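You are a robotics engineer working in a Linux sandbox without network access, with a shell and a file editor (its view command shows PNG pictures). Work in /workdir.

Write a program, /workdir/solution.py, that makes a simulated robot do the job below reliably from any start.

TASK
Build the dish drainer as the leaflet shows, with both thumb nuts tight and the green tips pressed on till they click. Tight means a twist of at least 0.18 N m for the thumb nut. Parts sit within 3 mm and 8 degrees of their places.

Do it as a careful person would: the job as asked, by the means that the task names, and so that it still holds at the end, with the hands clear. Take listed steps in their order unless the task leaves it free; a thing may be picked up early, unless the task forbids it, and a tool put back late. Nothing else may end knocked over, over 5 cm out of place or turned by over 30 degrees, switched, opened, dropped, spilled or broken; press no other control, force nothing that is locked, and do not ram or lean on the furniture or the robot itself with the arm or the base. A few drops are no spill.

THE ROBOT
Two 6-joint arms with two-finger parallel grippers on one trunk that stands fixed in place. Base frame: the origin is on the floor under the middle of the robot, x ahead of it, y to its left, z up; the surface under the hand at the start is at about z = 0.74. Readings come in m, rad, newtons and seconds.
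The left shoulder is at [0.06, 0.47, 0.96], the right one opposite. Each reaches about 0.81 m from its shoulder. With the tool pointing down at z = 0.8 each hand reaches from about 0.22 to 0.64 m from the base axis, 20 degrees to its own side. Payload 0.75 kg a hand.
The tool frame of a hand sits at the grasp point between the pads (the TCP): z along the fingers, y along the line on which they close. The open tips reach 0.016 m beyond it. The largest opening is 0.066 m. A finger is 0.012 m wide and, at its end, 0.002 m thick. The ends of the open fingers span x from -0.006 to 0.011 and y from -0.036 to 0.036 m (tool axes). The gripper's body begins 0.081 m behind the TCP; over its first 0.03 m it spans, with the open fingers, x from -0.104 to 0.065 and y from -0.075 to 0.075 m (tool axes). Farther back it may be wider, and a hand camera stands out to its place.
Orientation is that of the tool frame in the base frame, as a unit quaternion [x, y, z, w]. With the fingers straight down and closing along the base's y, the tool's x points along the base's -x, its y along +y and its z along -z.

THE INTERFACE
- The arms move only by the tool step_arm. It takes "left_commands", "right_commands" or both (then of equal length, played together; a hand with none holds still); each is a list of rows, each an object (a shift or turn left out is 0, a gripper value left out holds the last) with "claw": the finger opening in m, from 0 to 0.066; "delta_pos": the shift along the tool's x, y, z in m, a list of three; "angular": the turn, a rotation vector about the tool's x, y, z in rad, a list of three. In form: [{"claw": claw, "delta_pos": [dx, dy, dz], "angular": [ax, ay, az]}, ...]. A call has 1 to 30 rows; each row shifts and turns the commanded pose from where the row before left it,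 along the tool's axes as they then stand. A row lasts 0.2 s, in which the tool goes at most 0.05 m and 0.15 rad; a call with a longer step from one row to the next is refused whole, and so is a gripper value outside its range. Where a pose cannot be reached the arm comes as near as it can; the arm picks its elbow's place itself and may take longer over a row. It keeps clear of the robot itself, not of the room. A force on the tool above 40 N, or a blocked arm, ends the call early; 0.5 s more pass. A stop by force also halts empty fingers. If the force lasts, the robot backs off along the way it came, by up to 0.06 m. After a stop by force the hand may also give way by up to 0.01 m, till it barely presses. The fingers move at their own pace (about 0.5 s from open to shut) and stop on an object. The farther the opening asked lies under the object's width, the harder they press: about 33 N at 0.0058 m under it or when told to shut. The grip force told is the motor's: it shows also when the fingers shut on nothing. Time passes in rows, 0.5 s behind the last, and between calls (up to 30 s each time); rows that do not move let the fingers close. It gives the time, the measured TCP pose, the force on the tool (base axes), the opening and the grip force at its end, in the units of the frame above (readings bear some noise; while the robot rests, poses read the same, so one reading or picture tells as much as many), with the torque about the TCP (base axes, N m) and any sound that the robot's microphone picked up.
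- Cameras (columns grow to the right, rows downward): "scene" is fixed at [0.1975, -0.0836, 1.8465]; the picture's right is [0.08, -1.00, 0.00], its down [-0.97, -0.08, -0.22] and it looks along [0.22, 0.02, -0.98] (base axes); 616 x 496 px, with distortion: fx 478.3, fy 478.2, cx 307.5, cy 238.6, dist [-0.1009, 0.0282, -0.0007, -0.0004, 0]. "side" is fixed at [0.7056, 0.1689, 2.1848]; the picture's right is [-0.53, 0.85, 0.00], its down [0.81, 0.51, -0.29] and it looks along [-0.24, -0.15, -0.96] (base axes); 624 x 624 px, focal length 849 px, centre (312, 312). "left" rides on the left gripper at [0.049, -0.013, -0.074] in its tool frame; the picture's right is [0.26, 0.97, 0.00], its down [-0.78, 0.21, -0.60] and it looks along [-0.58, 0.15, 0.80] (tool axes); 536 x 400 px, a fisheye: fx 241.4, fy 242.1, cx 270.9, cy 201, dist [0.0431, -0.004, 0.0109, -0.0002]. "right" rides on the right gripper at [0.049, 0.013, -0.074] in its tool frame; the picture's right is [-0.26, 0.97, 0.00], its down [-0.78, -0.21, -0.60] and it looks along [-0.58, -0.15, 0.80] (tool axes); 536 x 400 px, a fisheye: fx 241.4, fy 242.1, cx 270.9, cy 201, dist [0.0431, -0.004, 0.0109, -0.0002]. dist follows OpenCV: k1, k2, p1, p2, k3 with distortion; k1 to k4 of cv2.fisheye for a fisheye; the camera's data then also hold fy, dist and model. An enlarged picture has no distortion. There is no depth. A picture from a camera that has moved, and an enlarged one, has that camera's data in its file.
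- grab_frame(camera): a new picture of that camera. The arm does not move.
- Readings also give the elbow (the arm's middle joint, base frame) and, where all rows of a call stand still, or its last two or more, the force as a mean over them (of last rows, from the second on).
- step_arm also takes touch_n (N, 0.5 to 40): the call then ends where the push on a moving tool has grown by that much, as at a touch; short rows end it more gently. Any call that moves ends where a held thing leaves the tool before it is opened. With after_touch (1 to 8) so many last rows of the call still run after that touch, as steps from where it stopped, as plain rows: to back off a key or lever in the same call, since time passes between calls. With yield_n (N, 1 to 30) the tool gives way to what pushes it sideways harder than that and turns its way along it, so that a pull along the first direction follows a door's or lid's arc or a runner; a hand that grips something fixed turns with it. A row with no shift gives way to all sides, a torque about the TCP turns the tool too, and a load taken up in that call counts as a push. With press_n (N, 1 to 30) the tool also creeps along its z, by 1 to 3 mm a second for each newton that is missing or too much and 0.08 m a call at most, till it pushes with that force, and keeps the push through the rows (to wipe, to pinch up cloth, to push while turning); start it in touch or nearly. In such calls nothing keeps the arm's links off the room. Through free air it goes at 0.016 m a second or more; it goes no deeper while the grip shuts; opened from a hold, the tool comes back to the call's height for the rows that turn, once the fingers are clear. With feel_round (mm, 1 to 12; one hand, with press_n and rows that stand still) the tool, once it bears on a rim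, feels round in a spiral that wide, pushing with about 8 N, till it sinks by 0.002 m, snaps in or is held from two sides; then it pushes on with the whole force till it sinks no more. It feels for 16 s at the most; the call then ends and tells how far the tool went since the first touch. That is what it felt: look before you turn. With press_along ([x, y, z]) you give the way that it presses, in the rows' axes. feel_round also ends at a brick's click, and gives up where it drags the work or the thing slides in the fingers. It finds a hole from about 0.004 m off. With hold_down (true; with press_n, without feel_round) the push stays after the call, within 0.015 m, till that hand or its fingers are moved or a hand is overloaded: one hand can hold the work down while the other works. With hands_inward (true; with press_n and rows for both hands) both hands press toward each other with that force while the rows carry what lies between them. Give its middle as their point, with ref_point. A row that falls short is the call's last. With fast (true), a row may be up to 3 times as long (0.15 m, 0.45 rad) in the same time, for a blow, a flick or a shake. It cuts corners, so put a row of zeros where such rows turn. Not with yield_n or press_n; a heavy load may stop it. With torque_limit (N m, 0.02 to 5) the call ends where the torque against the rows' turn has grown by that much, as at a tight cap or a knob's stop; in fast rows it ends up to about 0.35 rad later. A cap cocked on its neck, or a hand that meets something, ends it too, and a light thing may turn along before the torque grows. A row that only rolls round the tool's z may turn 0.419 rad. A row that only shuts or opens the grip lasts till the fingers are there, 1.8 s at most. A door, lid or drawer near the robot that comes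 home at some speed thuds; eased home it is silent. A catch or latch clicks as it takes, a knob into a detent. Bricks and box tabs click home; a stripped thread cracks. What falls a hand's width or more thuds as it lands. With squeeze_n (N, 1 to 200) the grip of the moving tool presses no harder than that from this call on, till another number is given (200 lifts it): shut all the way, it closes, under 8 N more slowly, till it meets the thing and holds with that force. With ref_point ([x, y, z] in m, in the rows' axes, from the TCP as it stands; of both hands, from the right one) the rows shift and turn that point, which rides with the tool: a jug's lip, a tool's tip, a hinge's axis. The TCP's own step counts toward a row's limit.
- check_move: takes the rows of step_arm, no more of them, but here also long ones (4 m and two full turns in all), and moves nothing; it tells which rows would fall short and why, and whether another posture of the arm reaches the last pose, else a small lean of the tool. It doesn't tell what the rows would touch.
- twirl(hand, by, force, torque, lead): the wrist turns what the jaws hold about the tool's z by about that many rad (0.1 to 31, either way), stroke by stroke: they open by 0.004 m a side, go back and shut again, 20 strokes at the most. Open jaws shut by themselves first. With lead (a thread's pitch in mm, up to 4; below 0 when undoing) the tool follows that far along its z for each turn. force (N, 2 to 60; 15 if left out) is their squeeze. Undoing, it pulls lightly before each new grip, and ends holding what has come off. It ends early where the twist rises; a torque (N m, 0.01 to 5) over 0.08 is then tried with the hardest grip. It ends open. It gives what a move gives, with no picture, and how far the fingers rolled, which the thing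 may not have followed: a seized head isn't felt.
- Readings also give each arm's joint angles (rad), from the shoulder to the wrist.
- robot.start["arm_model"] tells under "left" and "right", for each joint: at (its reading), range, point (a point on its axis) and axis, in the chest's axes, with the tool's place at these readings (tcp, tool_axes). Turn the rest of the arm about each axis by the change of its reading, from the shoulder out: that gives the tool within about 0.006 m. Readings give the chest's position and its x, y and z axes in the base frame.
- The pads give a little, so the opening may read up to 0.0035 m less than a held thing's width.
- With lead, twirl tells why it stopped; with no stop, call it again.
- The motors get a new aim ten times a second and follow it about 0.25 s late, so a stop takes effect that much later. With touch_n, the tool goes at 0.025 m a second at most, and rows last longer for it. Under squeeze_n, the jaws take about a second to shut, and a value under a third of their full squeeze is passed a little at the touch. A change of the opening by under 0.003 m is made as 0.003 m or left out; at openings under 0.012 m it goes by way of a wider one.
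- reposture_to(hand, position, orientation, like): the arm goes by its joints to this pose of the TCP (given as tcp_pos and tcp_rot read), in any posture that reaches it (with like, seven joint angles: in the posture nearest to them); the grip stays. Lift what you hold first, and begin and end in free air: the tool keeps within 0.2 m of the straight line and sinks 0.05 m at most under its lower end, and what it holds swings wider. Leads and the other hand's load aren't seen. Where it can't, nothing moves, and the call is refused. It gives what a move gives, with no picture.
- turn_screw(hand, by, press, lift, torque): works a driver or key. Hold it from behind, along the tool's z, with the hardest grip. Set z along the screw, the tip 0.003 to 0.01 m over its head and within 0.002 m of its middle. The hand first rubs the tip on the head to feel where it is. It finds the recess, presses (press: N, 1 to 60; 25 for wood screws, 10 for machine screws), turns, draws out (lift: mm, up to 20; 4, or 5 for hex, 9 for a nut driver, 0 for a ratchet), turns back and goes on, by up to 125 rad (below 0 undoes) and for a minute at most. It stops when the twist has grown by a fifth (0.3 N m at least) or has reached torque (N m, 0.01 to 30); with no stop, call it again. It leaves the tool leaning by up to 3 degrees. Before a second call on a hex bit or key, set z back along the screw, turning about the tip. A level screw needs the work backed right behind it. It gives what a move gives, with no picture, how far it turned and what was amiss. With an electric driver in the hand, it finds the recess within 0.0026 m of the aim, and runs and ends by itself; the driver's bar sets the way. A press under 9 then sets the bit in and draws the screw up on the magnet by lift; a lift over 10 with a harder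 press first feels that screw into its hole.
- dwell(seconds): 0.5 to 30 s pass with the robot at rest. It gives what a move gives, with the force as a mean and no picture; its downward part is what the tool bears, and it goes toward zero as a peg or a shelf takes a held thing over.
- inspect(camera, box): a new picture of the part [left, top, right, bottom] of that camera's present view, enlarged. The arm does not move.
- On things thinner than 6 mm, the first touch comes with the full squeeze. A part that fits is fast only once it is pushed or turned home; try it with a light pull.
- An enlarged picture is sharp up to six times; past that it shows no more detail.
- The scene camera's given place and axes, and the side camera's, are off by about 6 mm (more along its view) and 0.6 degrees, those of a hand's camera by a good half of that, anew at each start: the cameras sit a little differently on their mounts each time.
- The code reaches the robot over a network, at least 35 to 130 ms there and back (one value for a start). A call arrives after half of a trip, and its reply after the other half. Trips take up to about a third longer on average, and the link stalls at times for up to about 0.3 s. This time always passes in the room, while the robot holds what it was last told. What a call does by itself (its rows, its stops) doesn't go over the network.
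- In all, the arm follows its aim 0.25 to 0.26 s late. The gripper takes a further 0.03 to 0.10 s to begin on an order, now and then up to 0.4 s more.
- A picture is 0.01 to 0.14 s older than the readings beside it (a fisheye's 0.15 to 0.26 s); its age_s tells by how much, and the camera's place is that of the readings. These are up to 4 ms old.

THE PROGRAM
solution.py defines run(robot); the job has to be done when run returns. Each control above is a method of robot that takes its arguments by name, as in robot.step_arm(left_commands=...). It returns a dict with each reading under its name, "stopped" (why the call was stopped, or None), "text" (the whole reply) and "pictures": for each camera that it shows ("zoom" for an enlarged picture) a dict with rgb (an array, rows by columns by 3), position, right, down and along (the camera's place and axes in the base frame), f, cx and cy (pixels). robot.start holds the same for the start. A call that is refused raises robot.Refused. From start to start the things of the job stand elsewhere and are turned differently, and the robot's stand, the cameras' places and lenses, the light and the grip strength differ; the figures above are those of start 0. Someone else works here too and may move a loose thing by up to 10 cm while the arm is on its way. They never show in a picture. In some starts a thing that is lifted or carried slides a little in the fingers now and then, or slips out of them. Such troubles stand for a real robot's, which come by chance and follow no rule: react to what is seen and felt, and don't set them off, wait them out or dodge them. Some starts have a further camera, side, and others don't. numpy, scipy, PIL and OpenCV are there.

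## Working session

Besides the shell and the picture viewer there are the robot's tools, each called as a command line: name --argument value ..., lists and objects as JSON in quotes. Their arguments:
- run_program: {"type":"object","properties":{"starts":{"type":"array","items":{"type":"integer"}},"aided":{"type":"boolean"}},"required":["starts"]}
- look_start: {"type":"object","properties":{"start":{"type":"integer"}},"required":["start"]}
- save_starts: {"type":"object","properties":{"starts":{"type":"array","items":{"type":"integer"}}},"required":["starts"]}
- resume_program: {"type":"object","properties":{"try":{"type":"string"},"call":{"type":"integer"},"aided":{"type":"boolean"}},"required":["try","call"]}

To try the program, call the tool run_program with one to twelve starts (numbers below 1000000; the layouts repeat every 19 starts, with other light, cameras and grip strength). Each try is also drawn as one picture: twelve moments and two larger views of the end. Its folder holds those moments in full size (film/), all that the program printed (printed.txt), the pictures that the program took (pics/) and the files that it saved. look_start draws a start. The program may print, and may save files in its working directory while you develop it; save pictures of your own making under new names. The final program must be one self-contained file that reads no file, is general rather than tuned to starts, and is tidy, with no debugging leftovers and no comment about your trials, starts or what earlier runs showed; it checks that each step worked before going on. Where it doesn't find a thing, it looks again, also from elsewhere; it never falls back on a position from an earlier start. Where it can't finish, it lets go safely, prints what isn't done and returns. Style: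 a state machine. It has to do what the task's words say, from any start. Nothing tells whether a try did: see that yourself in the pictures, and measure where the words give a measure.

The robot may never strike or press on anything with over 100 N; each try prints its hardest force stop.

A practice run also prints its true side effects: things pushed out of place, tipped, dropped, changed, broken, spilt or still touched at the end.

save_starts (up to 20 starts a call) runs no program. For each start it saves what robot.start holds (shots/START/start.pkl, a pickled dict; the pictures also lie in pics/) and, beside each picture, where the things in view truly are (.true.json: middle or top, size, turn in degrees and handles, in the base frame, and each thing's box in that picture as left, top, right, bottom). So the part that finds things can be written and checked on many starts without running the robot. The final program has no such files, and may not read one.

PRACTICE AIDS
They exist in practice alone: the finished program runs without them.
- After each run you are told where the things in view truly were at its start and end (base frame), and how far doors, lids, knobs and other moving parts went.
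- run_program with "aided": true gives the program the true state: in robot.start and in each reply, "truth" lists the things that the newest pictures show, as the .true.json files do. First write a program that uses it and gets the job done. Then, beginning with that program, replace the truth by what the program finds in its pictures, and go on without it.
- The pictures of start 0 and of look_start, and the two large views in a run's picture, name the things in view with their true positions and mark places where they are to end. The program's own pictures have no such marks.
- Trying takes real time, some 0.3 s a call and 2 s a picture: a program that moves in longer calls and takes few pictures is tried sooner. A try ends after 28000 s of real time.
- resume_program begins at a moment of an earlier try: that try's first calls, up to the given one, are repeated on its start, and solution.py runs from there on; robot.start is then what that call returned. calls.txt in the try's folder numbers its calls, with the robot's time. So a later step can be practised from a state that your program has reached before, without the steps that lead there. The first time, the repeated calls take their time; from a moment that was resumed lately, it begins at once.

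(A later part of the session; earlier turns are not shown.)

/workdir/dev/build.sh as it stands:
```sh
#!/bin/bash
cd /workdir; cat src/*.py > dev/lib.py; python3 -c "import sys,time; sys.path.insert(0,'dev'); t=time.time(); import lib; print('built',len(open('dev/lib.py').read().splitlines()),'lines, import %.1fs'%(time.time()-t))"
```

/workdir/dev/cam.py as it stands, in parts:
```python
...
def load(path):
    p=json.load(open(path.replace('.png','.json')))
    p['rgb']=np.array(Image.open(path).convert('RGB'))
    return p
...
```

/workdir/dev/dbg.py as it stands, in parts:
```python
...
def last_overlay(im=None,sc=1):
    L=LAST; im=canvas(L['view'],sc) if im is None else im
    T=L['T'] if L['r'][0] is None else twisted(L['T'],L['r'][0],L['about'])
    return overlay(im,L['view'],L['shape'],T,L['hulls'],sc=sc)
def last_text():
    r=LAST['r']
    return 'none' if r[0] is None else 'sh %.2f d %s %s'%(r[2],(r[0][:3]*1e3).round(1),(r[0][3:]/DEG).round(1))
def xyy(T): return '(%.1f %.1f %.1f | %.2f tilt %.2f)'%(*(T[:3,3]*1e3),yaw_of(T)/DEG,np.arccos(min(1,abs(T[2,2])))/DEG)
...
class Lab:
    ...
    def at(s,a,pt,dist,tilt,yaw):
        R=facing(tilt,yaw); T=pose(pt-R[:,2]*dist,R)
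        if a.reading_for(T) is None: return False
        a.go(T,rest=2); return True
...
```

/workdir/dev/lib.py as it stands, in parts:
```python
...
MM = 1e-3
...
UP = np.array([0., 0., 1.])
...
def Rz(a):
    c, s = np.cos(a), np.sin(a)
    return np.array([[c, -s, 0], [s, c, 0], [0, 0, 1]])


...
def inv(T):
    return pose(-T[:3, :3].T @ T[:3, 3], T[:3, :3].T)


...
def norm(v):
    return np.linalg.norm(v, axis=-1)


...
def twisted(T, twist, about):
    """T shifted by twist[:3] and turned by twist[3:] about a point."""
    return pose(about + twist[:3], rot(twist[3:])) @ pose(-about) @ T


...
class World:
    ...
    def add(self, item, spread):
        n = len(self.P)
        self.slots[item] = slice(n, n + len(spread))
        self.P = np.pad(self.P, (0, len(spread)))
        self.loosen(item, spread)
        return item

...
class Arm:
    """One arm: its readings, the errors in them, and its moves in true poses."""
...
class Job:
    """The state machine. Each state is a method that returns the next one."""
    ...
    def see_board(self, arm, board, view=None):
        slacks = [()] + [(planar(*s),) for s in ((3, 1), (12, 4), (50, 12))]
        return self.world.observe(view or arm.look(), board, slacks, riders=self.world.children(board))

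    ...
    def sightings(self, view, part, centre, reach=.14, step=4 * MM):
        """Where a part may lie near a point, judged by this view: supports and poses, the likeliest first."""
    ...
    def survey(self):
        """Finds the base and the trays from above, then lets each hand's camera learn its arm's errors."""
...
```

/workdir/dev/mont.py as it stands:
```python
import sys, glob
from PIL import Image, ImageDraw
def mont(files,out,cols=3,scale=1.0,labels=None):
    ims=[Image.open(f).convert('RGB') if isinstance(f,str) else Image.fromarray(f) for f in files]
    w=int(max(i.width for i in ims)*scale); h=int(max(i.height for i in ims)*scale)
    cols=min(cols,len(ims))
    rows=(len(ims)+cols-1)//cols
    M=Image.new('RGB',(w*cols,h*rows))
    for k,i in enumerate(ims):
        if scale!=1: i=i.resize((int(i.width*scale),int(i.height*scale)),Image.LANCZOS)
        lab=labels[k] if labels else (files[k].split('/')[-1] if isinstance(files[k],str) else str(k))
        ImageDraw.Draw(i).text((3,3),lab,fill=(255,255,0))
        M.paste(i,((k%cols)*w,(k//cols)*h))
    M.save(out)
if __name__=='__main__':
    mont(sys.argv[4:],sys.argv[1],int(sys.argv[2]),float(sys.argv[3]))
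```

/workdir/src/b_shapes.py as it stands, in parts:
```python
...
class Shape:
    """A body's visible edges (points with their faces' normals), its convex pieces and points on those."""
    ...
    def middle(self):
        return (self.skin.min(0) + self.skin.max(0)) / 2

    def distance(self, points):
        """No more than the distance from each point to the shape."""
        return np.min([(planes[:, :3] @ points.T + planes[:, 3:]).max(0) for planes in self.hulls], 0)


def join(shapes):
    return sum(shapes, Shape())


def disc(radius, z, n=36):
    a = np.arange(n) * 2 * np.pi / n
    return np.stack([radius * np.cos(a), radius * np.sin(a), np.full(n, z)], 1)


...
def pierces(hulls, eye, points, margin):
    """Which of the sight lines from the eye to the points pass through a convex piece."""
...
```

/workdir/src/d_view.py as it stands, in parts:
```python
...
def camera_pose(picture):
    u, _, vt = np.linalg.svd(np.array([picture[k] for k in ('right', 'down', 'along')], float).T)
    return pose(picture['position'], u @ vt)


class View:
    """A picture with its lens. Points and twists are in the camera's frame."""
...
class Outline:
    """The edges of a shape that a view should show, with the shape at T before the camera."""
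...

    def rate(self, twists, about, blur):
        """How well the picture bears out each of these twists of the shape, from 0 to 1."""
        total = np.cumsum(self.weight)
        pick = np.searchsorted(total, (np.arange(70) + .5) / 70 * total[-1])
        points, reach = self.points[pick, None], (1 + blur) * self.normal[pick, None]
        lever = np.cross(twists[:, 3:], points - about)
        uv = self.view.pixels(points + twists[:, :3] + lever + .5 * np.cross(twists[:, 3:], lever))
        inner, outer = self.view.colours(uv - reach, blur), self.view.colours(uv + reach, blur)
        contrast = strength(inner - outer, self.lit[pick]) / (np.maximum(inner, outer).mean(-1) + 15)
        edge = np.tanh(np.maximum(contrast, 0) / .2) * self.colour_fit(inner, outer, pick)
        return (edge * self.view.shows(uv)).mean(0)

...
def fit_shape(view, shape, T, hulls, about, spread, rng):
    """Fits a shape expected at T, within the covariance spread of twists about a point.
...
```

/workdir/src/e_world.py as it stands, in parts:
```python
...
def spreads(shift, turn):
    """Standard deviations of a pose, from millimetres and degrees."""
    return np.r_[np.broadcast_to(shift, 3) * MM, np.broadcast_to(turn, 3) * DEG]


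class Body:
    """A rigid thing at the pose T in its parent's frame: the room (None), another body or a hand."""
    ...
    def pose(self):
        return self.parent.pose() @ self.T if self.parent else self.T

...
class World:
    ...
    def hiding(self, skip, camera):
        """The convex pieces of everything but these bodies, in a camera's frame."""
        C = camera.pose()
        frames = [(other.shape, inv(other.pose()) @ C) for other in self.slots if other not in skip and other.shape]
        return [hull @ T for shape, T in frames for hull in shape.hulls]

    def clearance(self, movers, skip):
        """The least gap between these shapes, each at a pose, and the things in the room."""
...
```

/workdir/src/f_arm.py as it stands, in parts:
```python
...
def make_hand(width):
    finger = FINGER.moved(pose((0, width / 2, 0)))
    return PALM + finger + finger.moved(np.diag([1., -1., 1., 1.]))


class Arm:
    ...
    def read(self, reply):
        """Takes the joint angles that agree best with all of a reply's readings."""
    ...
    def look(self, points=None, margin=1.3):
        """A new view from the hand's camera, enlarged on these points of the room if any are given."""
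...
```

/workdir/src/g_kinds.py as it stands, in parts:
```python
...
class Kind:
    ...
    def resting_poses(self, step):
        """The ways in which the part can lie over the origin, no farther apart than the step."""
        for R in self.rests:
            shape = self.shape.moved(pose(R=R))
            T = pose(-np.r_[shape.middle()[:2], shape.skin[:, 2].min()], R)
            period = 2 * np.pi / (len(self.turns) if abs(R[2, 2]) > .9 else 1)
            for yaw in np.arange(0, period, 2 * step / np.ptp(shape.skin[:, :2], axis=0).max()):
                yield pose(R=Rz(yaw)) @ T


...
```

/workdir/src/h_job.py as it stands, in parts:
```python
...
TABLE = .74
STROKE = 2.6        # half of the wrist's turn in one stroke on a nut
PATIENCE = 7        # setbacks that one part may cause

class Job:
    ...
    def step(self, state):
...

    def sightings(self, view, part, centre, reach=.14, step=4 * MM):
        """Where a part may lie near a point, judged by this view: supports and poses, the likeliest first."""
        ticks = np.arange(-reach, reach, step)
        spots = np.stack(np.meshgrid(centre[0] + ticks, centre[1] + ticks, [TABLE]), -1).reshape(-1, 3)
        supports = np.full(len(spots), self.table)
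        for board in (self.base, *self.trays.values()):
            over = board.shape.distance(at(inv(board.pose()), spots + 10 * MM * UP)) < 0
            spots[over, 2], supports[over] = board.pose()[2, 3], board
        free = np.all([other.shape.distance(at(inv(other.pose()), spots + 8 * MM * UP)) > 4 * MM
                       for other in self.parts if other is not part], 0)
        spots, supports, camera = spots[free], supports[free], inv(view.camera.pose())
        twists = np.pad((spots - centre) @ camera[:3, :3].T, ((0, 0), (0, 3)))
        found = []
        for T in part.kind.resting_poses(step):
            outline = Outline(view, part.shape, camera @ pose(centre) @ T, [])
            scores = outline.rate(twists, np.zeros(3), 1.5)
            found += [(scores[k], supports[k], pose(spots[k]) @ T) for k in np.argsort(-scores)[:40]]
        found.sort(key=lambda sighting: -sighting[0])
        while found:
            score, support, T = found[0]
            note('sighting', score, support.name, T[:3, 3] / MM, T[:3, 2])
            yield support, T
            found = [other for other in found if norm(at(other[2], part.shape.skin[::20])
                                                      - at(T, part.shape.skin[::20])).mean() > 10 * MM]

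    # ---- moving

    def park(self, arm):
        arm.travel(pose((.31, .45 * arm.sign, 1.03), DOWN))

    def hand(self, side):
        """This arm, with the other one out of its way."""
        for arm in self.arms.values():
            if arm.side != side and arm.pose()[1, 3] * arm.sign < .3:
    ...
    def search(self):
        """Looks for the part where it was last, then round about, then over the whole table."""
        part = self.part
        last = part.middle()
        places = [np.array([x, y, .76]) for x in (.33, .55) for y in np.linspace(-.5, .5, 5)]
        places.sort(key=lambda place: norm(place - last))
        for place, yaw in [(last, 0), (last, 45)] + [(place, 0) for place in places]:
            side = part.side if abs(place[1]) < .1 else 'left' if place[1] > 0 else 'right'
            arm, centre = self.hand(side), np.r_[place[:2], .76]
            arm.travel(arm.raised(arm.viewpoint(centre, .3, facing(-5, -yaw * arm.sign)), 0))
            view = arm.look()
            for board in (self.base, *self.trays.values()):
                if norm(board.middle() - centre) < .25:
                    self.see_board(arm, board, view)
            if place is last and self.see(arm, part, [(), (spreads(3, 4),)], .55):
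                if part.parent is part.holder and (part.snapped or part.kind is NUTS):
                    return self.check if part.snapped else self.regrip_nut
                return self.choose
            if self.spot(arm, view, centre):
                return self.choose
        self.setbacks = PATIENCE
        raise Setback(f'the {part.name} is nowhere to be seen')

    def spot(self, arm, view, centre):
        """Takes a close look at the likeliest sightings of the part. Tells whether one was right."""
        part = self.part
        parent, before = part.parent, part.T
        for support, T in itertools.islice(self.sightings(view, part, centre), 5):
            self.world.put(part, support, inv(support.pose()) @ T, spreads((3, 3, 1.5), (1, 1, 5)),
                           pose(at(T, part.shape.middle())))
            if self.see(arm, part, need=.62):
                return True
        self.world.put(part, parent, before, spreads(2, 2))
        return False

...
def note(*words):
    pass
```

```bash
cd /workdir; cat > dev/se.py <<'E'
from dbg import *
import time,types
for st in map(int,sys.argv[1:]):
    start=pickle.load(open('/workdir/shots/%d/start.pkl'%st,'rb'))
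    job=Job(types.SimpleNamespace(start=start,Refused=OSError))
    Arm.sync=lambda s:1/0
    try: job.survey()
    except ZeroDivisionError: pass
    arm=job.arms['right']; v=View(start['pictures']['right'],arm.camera); tray=job.trays['right']
    print(st,'tray',job.see_board(arm,tray,v),last_text(),xyy(arm.pose()))
    for k in (1,2,4,12,16):
        p=job.parts[k]; t=time.time(); sc=[]
        lib.note=lambda *a: sc.append(a[1])
        c=np.r_[p.middle()[:2]+[-.04,.05],.76]
        S=list(itertools.islice(job.sightings(v,p,c),5))
        print('  ',p.name,'%.1fs'%(time.time()-t),' '.join('%.2f:%.0f'%(s,norm(at(T,p.shape.middle())-p.middle())/MM) for s,(_,T) in zip(sc,S)))
E
cd dev; python3 se.py 0 5 6 11
```

```text
0 tray True sh 0.80 d [  7.7  -2.1 -10.2] [1.1 1.3 2.3] (457.6 -373.9 987.8 | -178.91 tilt 2.69)
   post 12.6s 0.54:74 0.52:50 0.46:118 0.45:19 0.45:112
   rail 9.3s 0.77:9 0.67:9 0.60:18 0.60:22 0.59:33
   thumb nut 0.1s 0.52:139 0.49:128 0.48:156 0.46:10 0.45:115
   peg 10.5s 0.53:78 0.50:76 0.49:75 0.48:166 0.47:167
   tip 0.1s 0.62:2 0.28:105 0.27:10 0.25:10 0.23:15
5 tray True sh 0.76 d [ 11.3 -16.  -12.8] [5.3 0.8 2.6] (399.9 -436.4 1084.6 | -177.78 tilt 4.92)
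   post 11.3s 0.56:74 0.51:112 0.51:195 0.49:122 0.49:103
   rail 8.6s 0.76:9 0.67:9 0.63:11 0.62:22 0.61:33
   thumb nut 0.1s 0.49:99 0.46:159 0.45:84 0.45:128 0.45:93
   peg 9.9s 0.59:73 0.58:74 0.57:79 0.56:81 0.56:76
   tip 0.1s 0.64:2 0.28:10 0.28:13 0.27:160 0.24:105
6 tray True sh 0.80 d [-16.7  -1.4  -1.4] [ 0.1 -2.4  1.2] (257.1 -393.0 980.2 | -177.96 tilt 0.89)
   post 11.3s 0.57:165 0.55:153 0.55:153 0.55:140 0.54:85
   rail 8.0s 0.62:9 0.54:192 0.53:182 0.52:185 0.51:209
   thumb nut 0.1s 0.51:98 0.46:107 0.46:160 0.45:161 0.44:149
   peg 9.8s 0.59:179 0.59:144 0.58:44 0.58:140 0.58:168
   tip 0.1s 0.58:2 0.40:12 0.35:12 0.34:44 0.31:93
11 tray True sh 0.79 d [ 0.9 -9.1 -1.5] [2.6 0.1 1. ] (405.8 -369.0 1039.2 | -179.00 tilt 2.13)
   post 10.9s 0.57:74 0.55:184 0.54:74 0.53:176 0.53:173
   rail 8.3s 0.67:9 0.53:25 0.49:8 0.48:18 0.46:13
   thumb nut 0.1s 0.49:103 0.44:109 0.42:140 0.41:145 0.41:151
   peg 10.7s 0.61:77 0.57:82 0.56:95 0.55:81 0.54:105
   tip 0.1s 0.60:2 0.29:12 0.27:67 0.27:160 0.25:66
```

```bash
cd /workdir; python3 - <<'E'
def edit(path,*pairs):
    s=open(path).read()
    for a,b in pairs:
        assert s.count(a)==1,(path,s.count(a),a)
        s=s.replace(a,b)
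    open(path,'w').write(s)
edit('src/d_view.py',
("def rate(self, twists, about, blur):","def rate(self, twists, about, blur, clear=.2):"),
("np.tanh(np.maximum(contrast, 0) / .2)","np.tanh(np.maximum(contrast, 0) / clear)"))
s=open('src/h_job.py').read()
i=s.index("    def sightings("); j=s.index("    # ---- moving")
s=s[:i]+'''    def free_spots(self, part, centre, step):
        """The points near a centre on which a part might have come to rest, and what bears it there."""
        ticks = np.arange(-SEARCHED, SEARCHED, step)
        spots = np.stack(np.meshgrid(centre[0] + ticks, centre[1] + ticks, [TABLE]), -1).reshape(-1, 3)
        supports = np.full(len(spots), self.table)
        for board in (self.base, *self.trays.values()):
            over = board.shape.distance(at(inv(board.pose()), spots + 10 * MM * UP)) < 0
            spots[over, 2], supports[over] = board.pose()[2, 3], board
        free = np.all([other.shape.distance(at(inv(other.pose()), spots + 10 * MM * UP)) > 4 * MM
                       for other in self.parts if other is not part], 0)
        return spots[free], supports[free]

    def sightings(self, view, part, centre, step=4 * MM):
        """Where a part may lie near a centre, judged by this view: supports and poses, the likeliest first."""
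        spots, supports = self.free_spots(part, centre, step)
        camera, hulls = inv(view.camera.pose()), self.world.hiding([part], view.camera)
        twists = np.pad((spots - centre) @ camera[:3, :3].T, ((0, 0), (0, 3)))
        spread = np.kron(np.eye(2), camera[:3, :3]) * spreads((2, 2, 1), (1, 1, 4))
        found = []
        for poses in part.kind.resting_poses(step):
            scores = np.array([Outline(view, part.shape, camera @ pose(centre) @ T, []).rate(
                twists, np.zeros(3), view.focal[0] / 200, clear=.08) for T in poses])
            scores[:, pierces(hulls, np.zeros(3), at(camera, spots + 10 * MM * UP), -3 * MM)] *= .8
            for _ in range(25):
                way, k = np.unravel_index(scores.argmax(), scores.shape)
                scores[:, norm(spots - spots[k]) < 9 * MM] = 0
                T = pose(spots[k]) @ poses[way]
                about = at(camera @ T, part.shape.middle())
                twist, _, share = fit_shape(view, part.shape, camera @ T, hulls, about, spread @ spread.T, self.world.rng)
                if share > .4:
                    found.append((share, supports[k], inv(camera) @ twisted(camera @ T, twist, about)))
        found.sort(key=lambda sighting: -sighting[0])
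        note('sightings', *['%.2f %s' % (s, (T[:3, 3] / MM).round()) for s, _, T in found[:6]])
        return [sighting[1:] for sighting in found]

'''+s[j:]
s=s.replace("PATIENCE = 7 ","SEARCHED = .14      # how far from its centre one search looks\nPATIENCE = 7 ")
s=s.replace("for support, T in itertools.islice(self.sightings(view, part, centre), 5):","view = arm.look(centre + disc(SEARCHED, 0), margin=1.1)\n        for support, T in self.sightings(view, part, centre)[:4]:").replace("def spot(self, arm, view, centre)","def spot(self, arm, centre)").replace("self.spot(arm, view, centre)","self.spot(arm, centre)")
open('src/h_job.py','w').write(s)
edit('src/g_kinds.py',
('''            for yaw in np.arange(0, period, 2 * step / np.ptp(shape.skin[:, :2], axis=0).max()):
                yield pose(R=Rz(yaw)) @ T
''','''            yaws = np.arange(0, period, 2.5 * step / np.ptp(shape.skin[:, :2], axis=0).max())
            yield [pose(R=Rz(yaw)) @ T for yaw in yaws]
'''),('"""The ways in which the part can lie over the origin, no farther apart than the step."""','"""For each way in which the part can lie, its poses over the origin, turned by about a step each."""'))
E
dev/build.sh; cat > dev/se.py <<'E'
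from dbg import *
import time,types,json
ims=[]
for st in map(int,sys.argv[1:]):
    start=pickle.load(open('/workdir/shots/%d/start.pkl'%st,'rb'))
    job=Job(types.SimpleNamespace(start=start,Refused=OSError))
    Arm.sync=lambda s:1/0
    try: job.survey()
    except ZeroDivisionError: pass
    f=sorted(glob.glob('/workdir/runs/030_start%d/pics/*_right.png'%st))[5]
    p=json.load(open(f[:-3]+'json')); p['rgb']=np.array(Image.open(f).convert('RGB'))
    cam=job.world.add(Body('c',None,None,camera_pose(p)),spreads(10,3))
    for a in job.world.arms: a.shape=None
    v=View(p,cam); tray=job.trays['right']
    print(st,'tray',job.see_board(None,tray,v),last_text()); ims.append(last_overlay())
    for k in (1,2,3,4,12,16):
        p=job.parts[k]; t=time.time(); sc=[]
        lib.note=lambda *a: sc.extend(x[:4] for x in a[1:])
        c=np.r_[p.middle()[:2]+[-.04,.05],.76]
        S=job.sightings(v,p,c)
        print('  ',p.name,'%.1fs'%(time.time()-t),' '.join('%s:%.0f'%(s,norm(at(T,p.shape.middle())-p.middle())/MM) for s,(_,T) in zip(sc,S)))
mont(ims,'/workdir/pics/m.png',3,.9)
E
cd dev; python3 se.py 5 6 9
```

```text
built 1642 lines, import 0.5s
5 tray True sh 0.77 d [-12.7 -15.9   7.2] [ 5.6 -1.9  2.1]
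   post 10.8s 0.82:104 0.81:129 0.76:57 0.65:113 0.63:80 0.61:103
   rail 8.0s 0.83:8 0.77:10 0.77:9 0.65:108 0.62:44 0.59:28
   thumb nut 0.8s 1.00:1 0.61:65 0.60:177 0.60:167 0.50:164 0.44:64
   thumb nut 0.8s 0.93:1 0.58:167 0.55:144 0.54:159 0.46:137 0.46:140
   peg 9.7s 0.84:77 0.65:49 0.62:78 0.61:23 0.57:42 0.57:37
   tip 0.8s 0.96:59 0.94:2 0.94:1 0.94:0 0.76:117 0.74:56
6 tray True sh 0.80 d [-12.3  -2.5  -3.2] [ 0.2 -2.4  1.1]
   post 10.6s 0.74:165 0.67:94 0.67:75 0.62:83 0.62:190 0.60:104
   rail 8.4s 0.88:9 0.81:10 0.69:17 0.67:29 0.66:18 0.59:19
   thumb nut 0.8s 1.00:1 0.53:165 0.46:131 0.46:28 0.44:64 0.44:63
   thumb nut 0.7s 0.89:1 0.56:171 0.44:106 0.44:157 0.41:132 0.40:145
   peg 9.0s 0.98:85 0.95:81 0.92:75 0.89:93 0.89:100 0.84:110
   tip 0.8s 0.94:1 0.94:2 0.94:1 0.94:2 0.87:59 0.72:2
9 tray True sh 0.77 d [-5.8  4.7  7.2] [-0.4 -1.  -1.2]
   post 9.1s 1.00:147 0.89:128 0.80:106 0.69:97 0.63:79 0.61:90
   rail 7.2s 0.85:8 0.60:17 0.57:62 0.56:68 0.56:29 0.56:80
   thumb nut 0.8s 0.98:1 0.62:153 0.58:65 0.46:29 0.46:131 0.46:63
   thumb nut 0.8s 0.90:1 0.46:156 0.46:140 0.45:158 0.44:106 0.44:132
   peg 9.7s 0.81:102 0.73:113 0.69:134 0.66:25 0.61:42 0.61:35
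   tip 0.9s 0.91:2 0.90:1 0.90:1 0.85:2 0.72:1 0.67:59
```

View /workdir/pics/m.png

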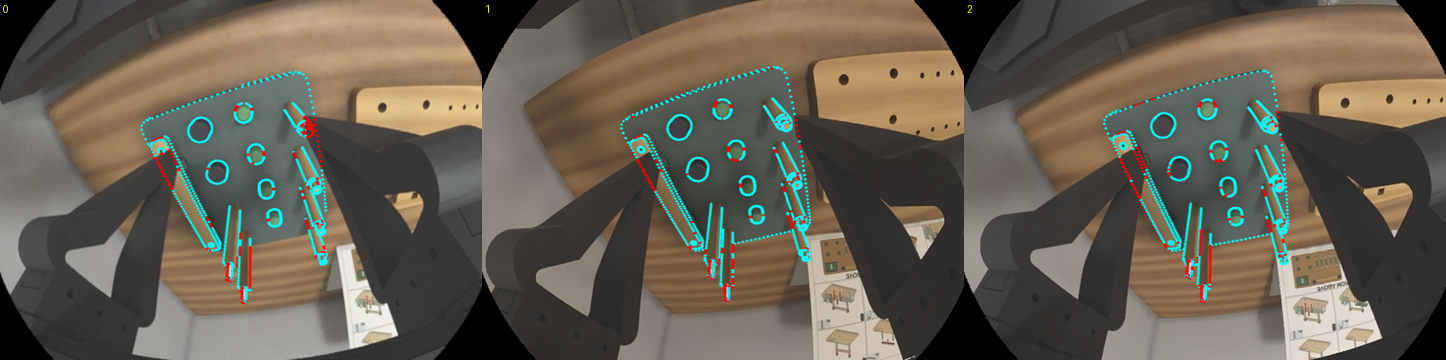

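```bash
cd /workdir; python3 - <<'E'
s=open('src/h_job.py').read()
i=s.index("    def sightings("); j=s.index("    # ---- moving")
s=s[:i]+'''    def try_sighting(self, view, part, T):
        """Fits a part near T. Returns the share of its whole outline that is seen, and the pose found."""
        camera, hulls = inv(view.camera.pose()), self.world.hiding([part], view.camera)
        root = np.kron(np.eye(2), camera[:3, :3]) * spreads((2, 2, 1), (1, 1, 4))
        about = at(camera @ T, part.shape.middle())
        twist, _, share = fit_shape(view, part.shape, camera @ T, hulls, about, root @ root.T, self.world.rng)
        if share < .4:
            return 0, T
        T = twisted(camera @ T, twist, about)
        seen, whole = (Outline(view, part.shape, T, hiding).weight.sum() for hiding in (hulls, []))
        T = inv(camera) @ T
        skip = [part, self.table, self.base, *self.trays.values()]
        return share * seen / whole * (self.world.clearance([(part.shape, T)], skip) > -3 * MM), T

    def sightings(self, view, part, centre, step=4 * MM):
        """Where a part may lie near a centre, judged by this view: supports and poses, the likeliest first."""
        spots, supports = self.free_spots(part, centre, step)
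        camera, found = inv(view.camera.pose()), []
        twists = np.pad((spots - centre) @ camera[:3, :3].T, ((0, 0), (0, 3)))
        for poses in part.kind.resting_poses(step):
            scores = np.array([Outline(view, part.shape, camera @ pose(centre) @ T, []).rate(
                twists, np.zeros(3), view.focal[0] / 200, clear=.08) for T in poses])
            for _ in range(30):
                way, k = np.unravel_index(scores.argmax(), scores.shape)
                scores[:, norm(spots - spots[k]) < 9 * MM] = 0
                found.append((*self.try_sighting(view, part, pose(spots[k]) @ poses[way]), supports[k]))
        while found:
            share, T, support = max(found, key=lambda sighting: sighting[0])
            if share < .45:
                return
            note('sighting', share, (T[:3, 3] / MM).round(), T[:3, 2])
            yield support, T
            found = [other for other in found if np.abs(at(other[1], part.shape.skin)
                                                        - at(T, part.shape.skin)).mean(0).max() > 15 * MM]

'''+s[j:]
s=s.replace("self.sightings(view, part, centre)[:4]","itertools.islice(self.sightings(view, part, centre), 3)")
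s=s.replace('''[other for other in found if np.abs(at(other[1], part.shape.skin)
                                                        - at(T, part.shape.skin)).mean(0).max() > 15 * MM]''','''[other for other in found if norm(at(other[1] - T, part.shape.middle())) > 8 * MM]''')
open('src/h_job.py','w').write(s)
s=open('dev/se.py').read()
s=s.replace("sc.extend(x[:4] for x in a[1:])","sc.append('%.2f'%a[1])").replace("S=job.sightings(v,p,c)","S=list(itertools.islice(job.sightings(v,p,c),5))")
s=s.replace("for a in job.world.arms: a.shape=None","for a in job.world.arms: a.shape=None\n    a=job.arms['right']; job.world.add(Body('h',make_hand(.066),cam,inv(a.camera.T)),np.zeros(6))")
open('dev/se.py','w').write(s)
E
dev/build.sh; cd dev; python3 se.py 5 6 9
```

```text
built 1653 lines, import 0.5s
5 tray True sh 0.80 d [-12.7 -15.9   7.2] [ 5.6 -1.9  2.1]
   post 11.9s 0.63:80 0.60:90 0.46:158
   rail 8.4s 0.76:8 0.52:28 0.50:19 0.50:44
   thumb nut 0.8s 1.00:1 0.46:65
   thumb nut 0.7s 0.93:1
   peg 8.2s 0.51:78 0.47:31 0.47:78 0.47:73 0.46:15
   tip 0.8s 0.94:1 0.68:59 0.48:117
6 tray True sh 0.82 d [-12.3  -2.5  -3.2] [ 0.2 -2.4  1.1]
   post 8.0s 0.63:75 0.62:83 0.56:93 0.53:17 0.47:177
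   rail 6.1s 0.71:9 0.51:19 0.47:17 0.46:29
   thumb nut 0.7s 1.00:1 0.48:28
   thumb nut 0.7s 0.89:1
   peg 8.1s 0.60:100 0.59:110 0.55:77 0.54:47 0.52:67
   tip 0.8s 0.94:1 0.70:59
9 tray True sh 0.80 d [-5.8  4.7  7.2] [-0.4 -1.  -1.2]
   post 9.1s 0.63:79 0.60:90 0.56:16
   rail 7.8s 0.73:8 0.50:30 0.48:19 0.47:17
   thumb nut 0.8s 0.98:1 0.46:29 0.46:64 0.46:131
   thumb nut 0.8s 0.90:1
   peg 8.4s 0.60:113 0.50:78 0.49:105 0.48:25
   tip 0.9s 0.90:1 0.54:59
```

```bash
cd /workdir; python3 - <<'E'
s=open('src/h_job.py').read()
s=s.replace('''        skip = [part, self.table, self.base, *self.trays.values()]
        return share * seen / whole * (self.world.clearance([(part.shape, T)], skip) > -3 * MM), T''','''        filled = part.shape + Shape(skin=part.shape.middle()[None])
        room = self.world.clearance([(filled, T)], [part, self.table, self.base, *self.trays.values()])
        return share * seen / whole * (room > -3 * MM), T''')
open('src/h_job.py','w').write(s)
E
dev/build.sh; cd dev; python3 se.py 5 | grep tip; cd ..; rm -rf runs/030_start*/snap
```

```text
built 1654 lines, import 0.5s
   tip 0.8s 0.94:1
```

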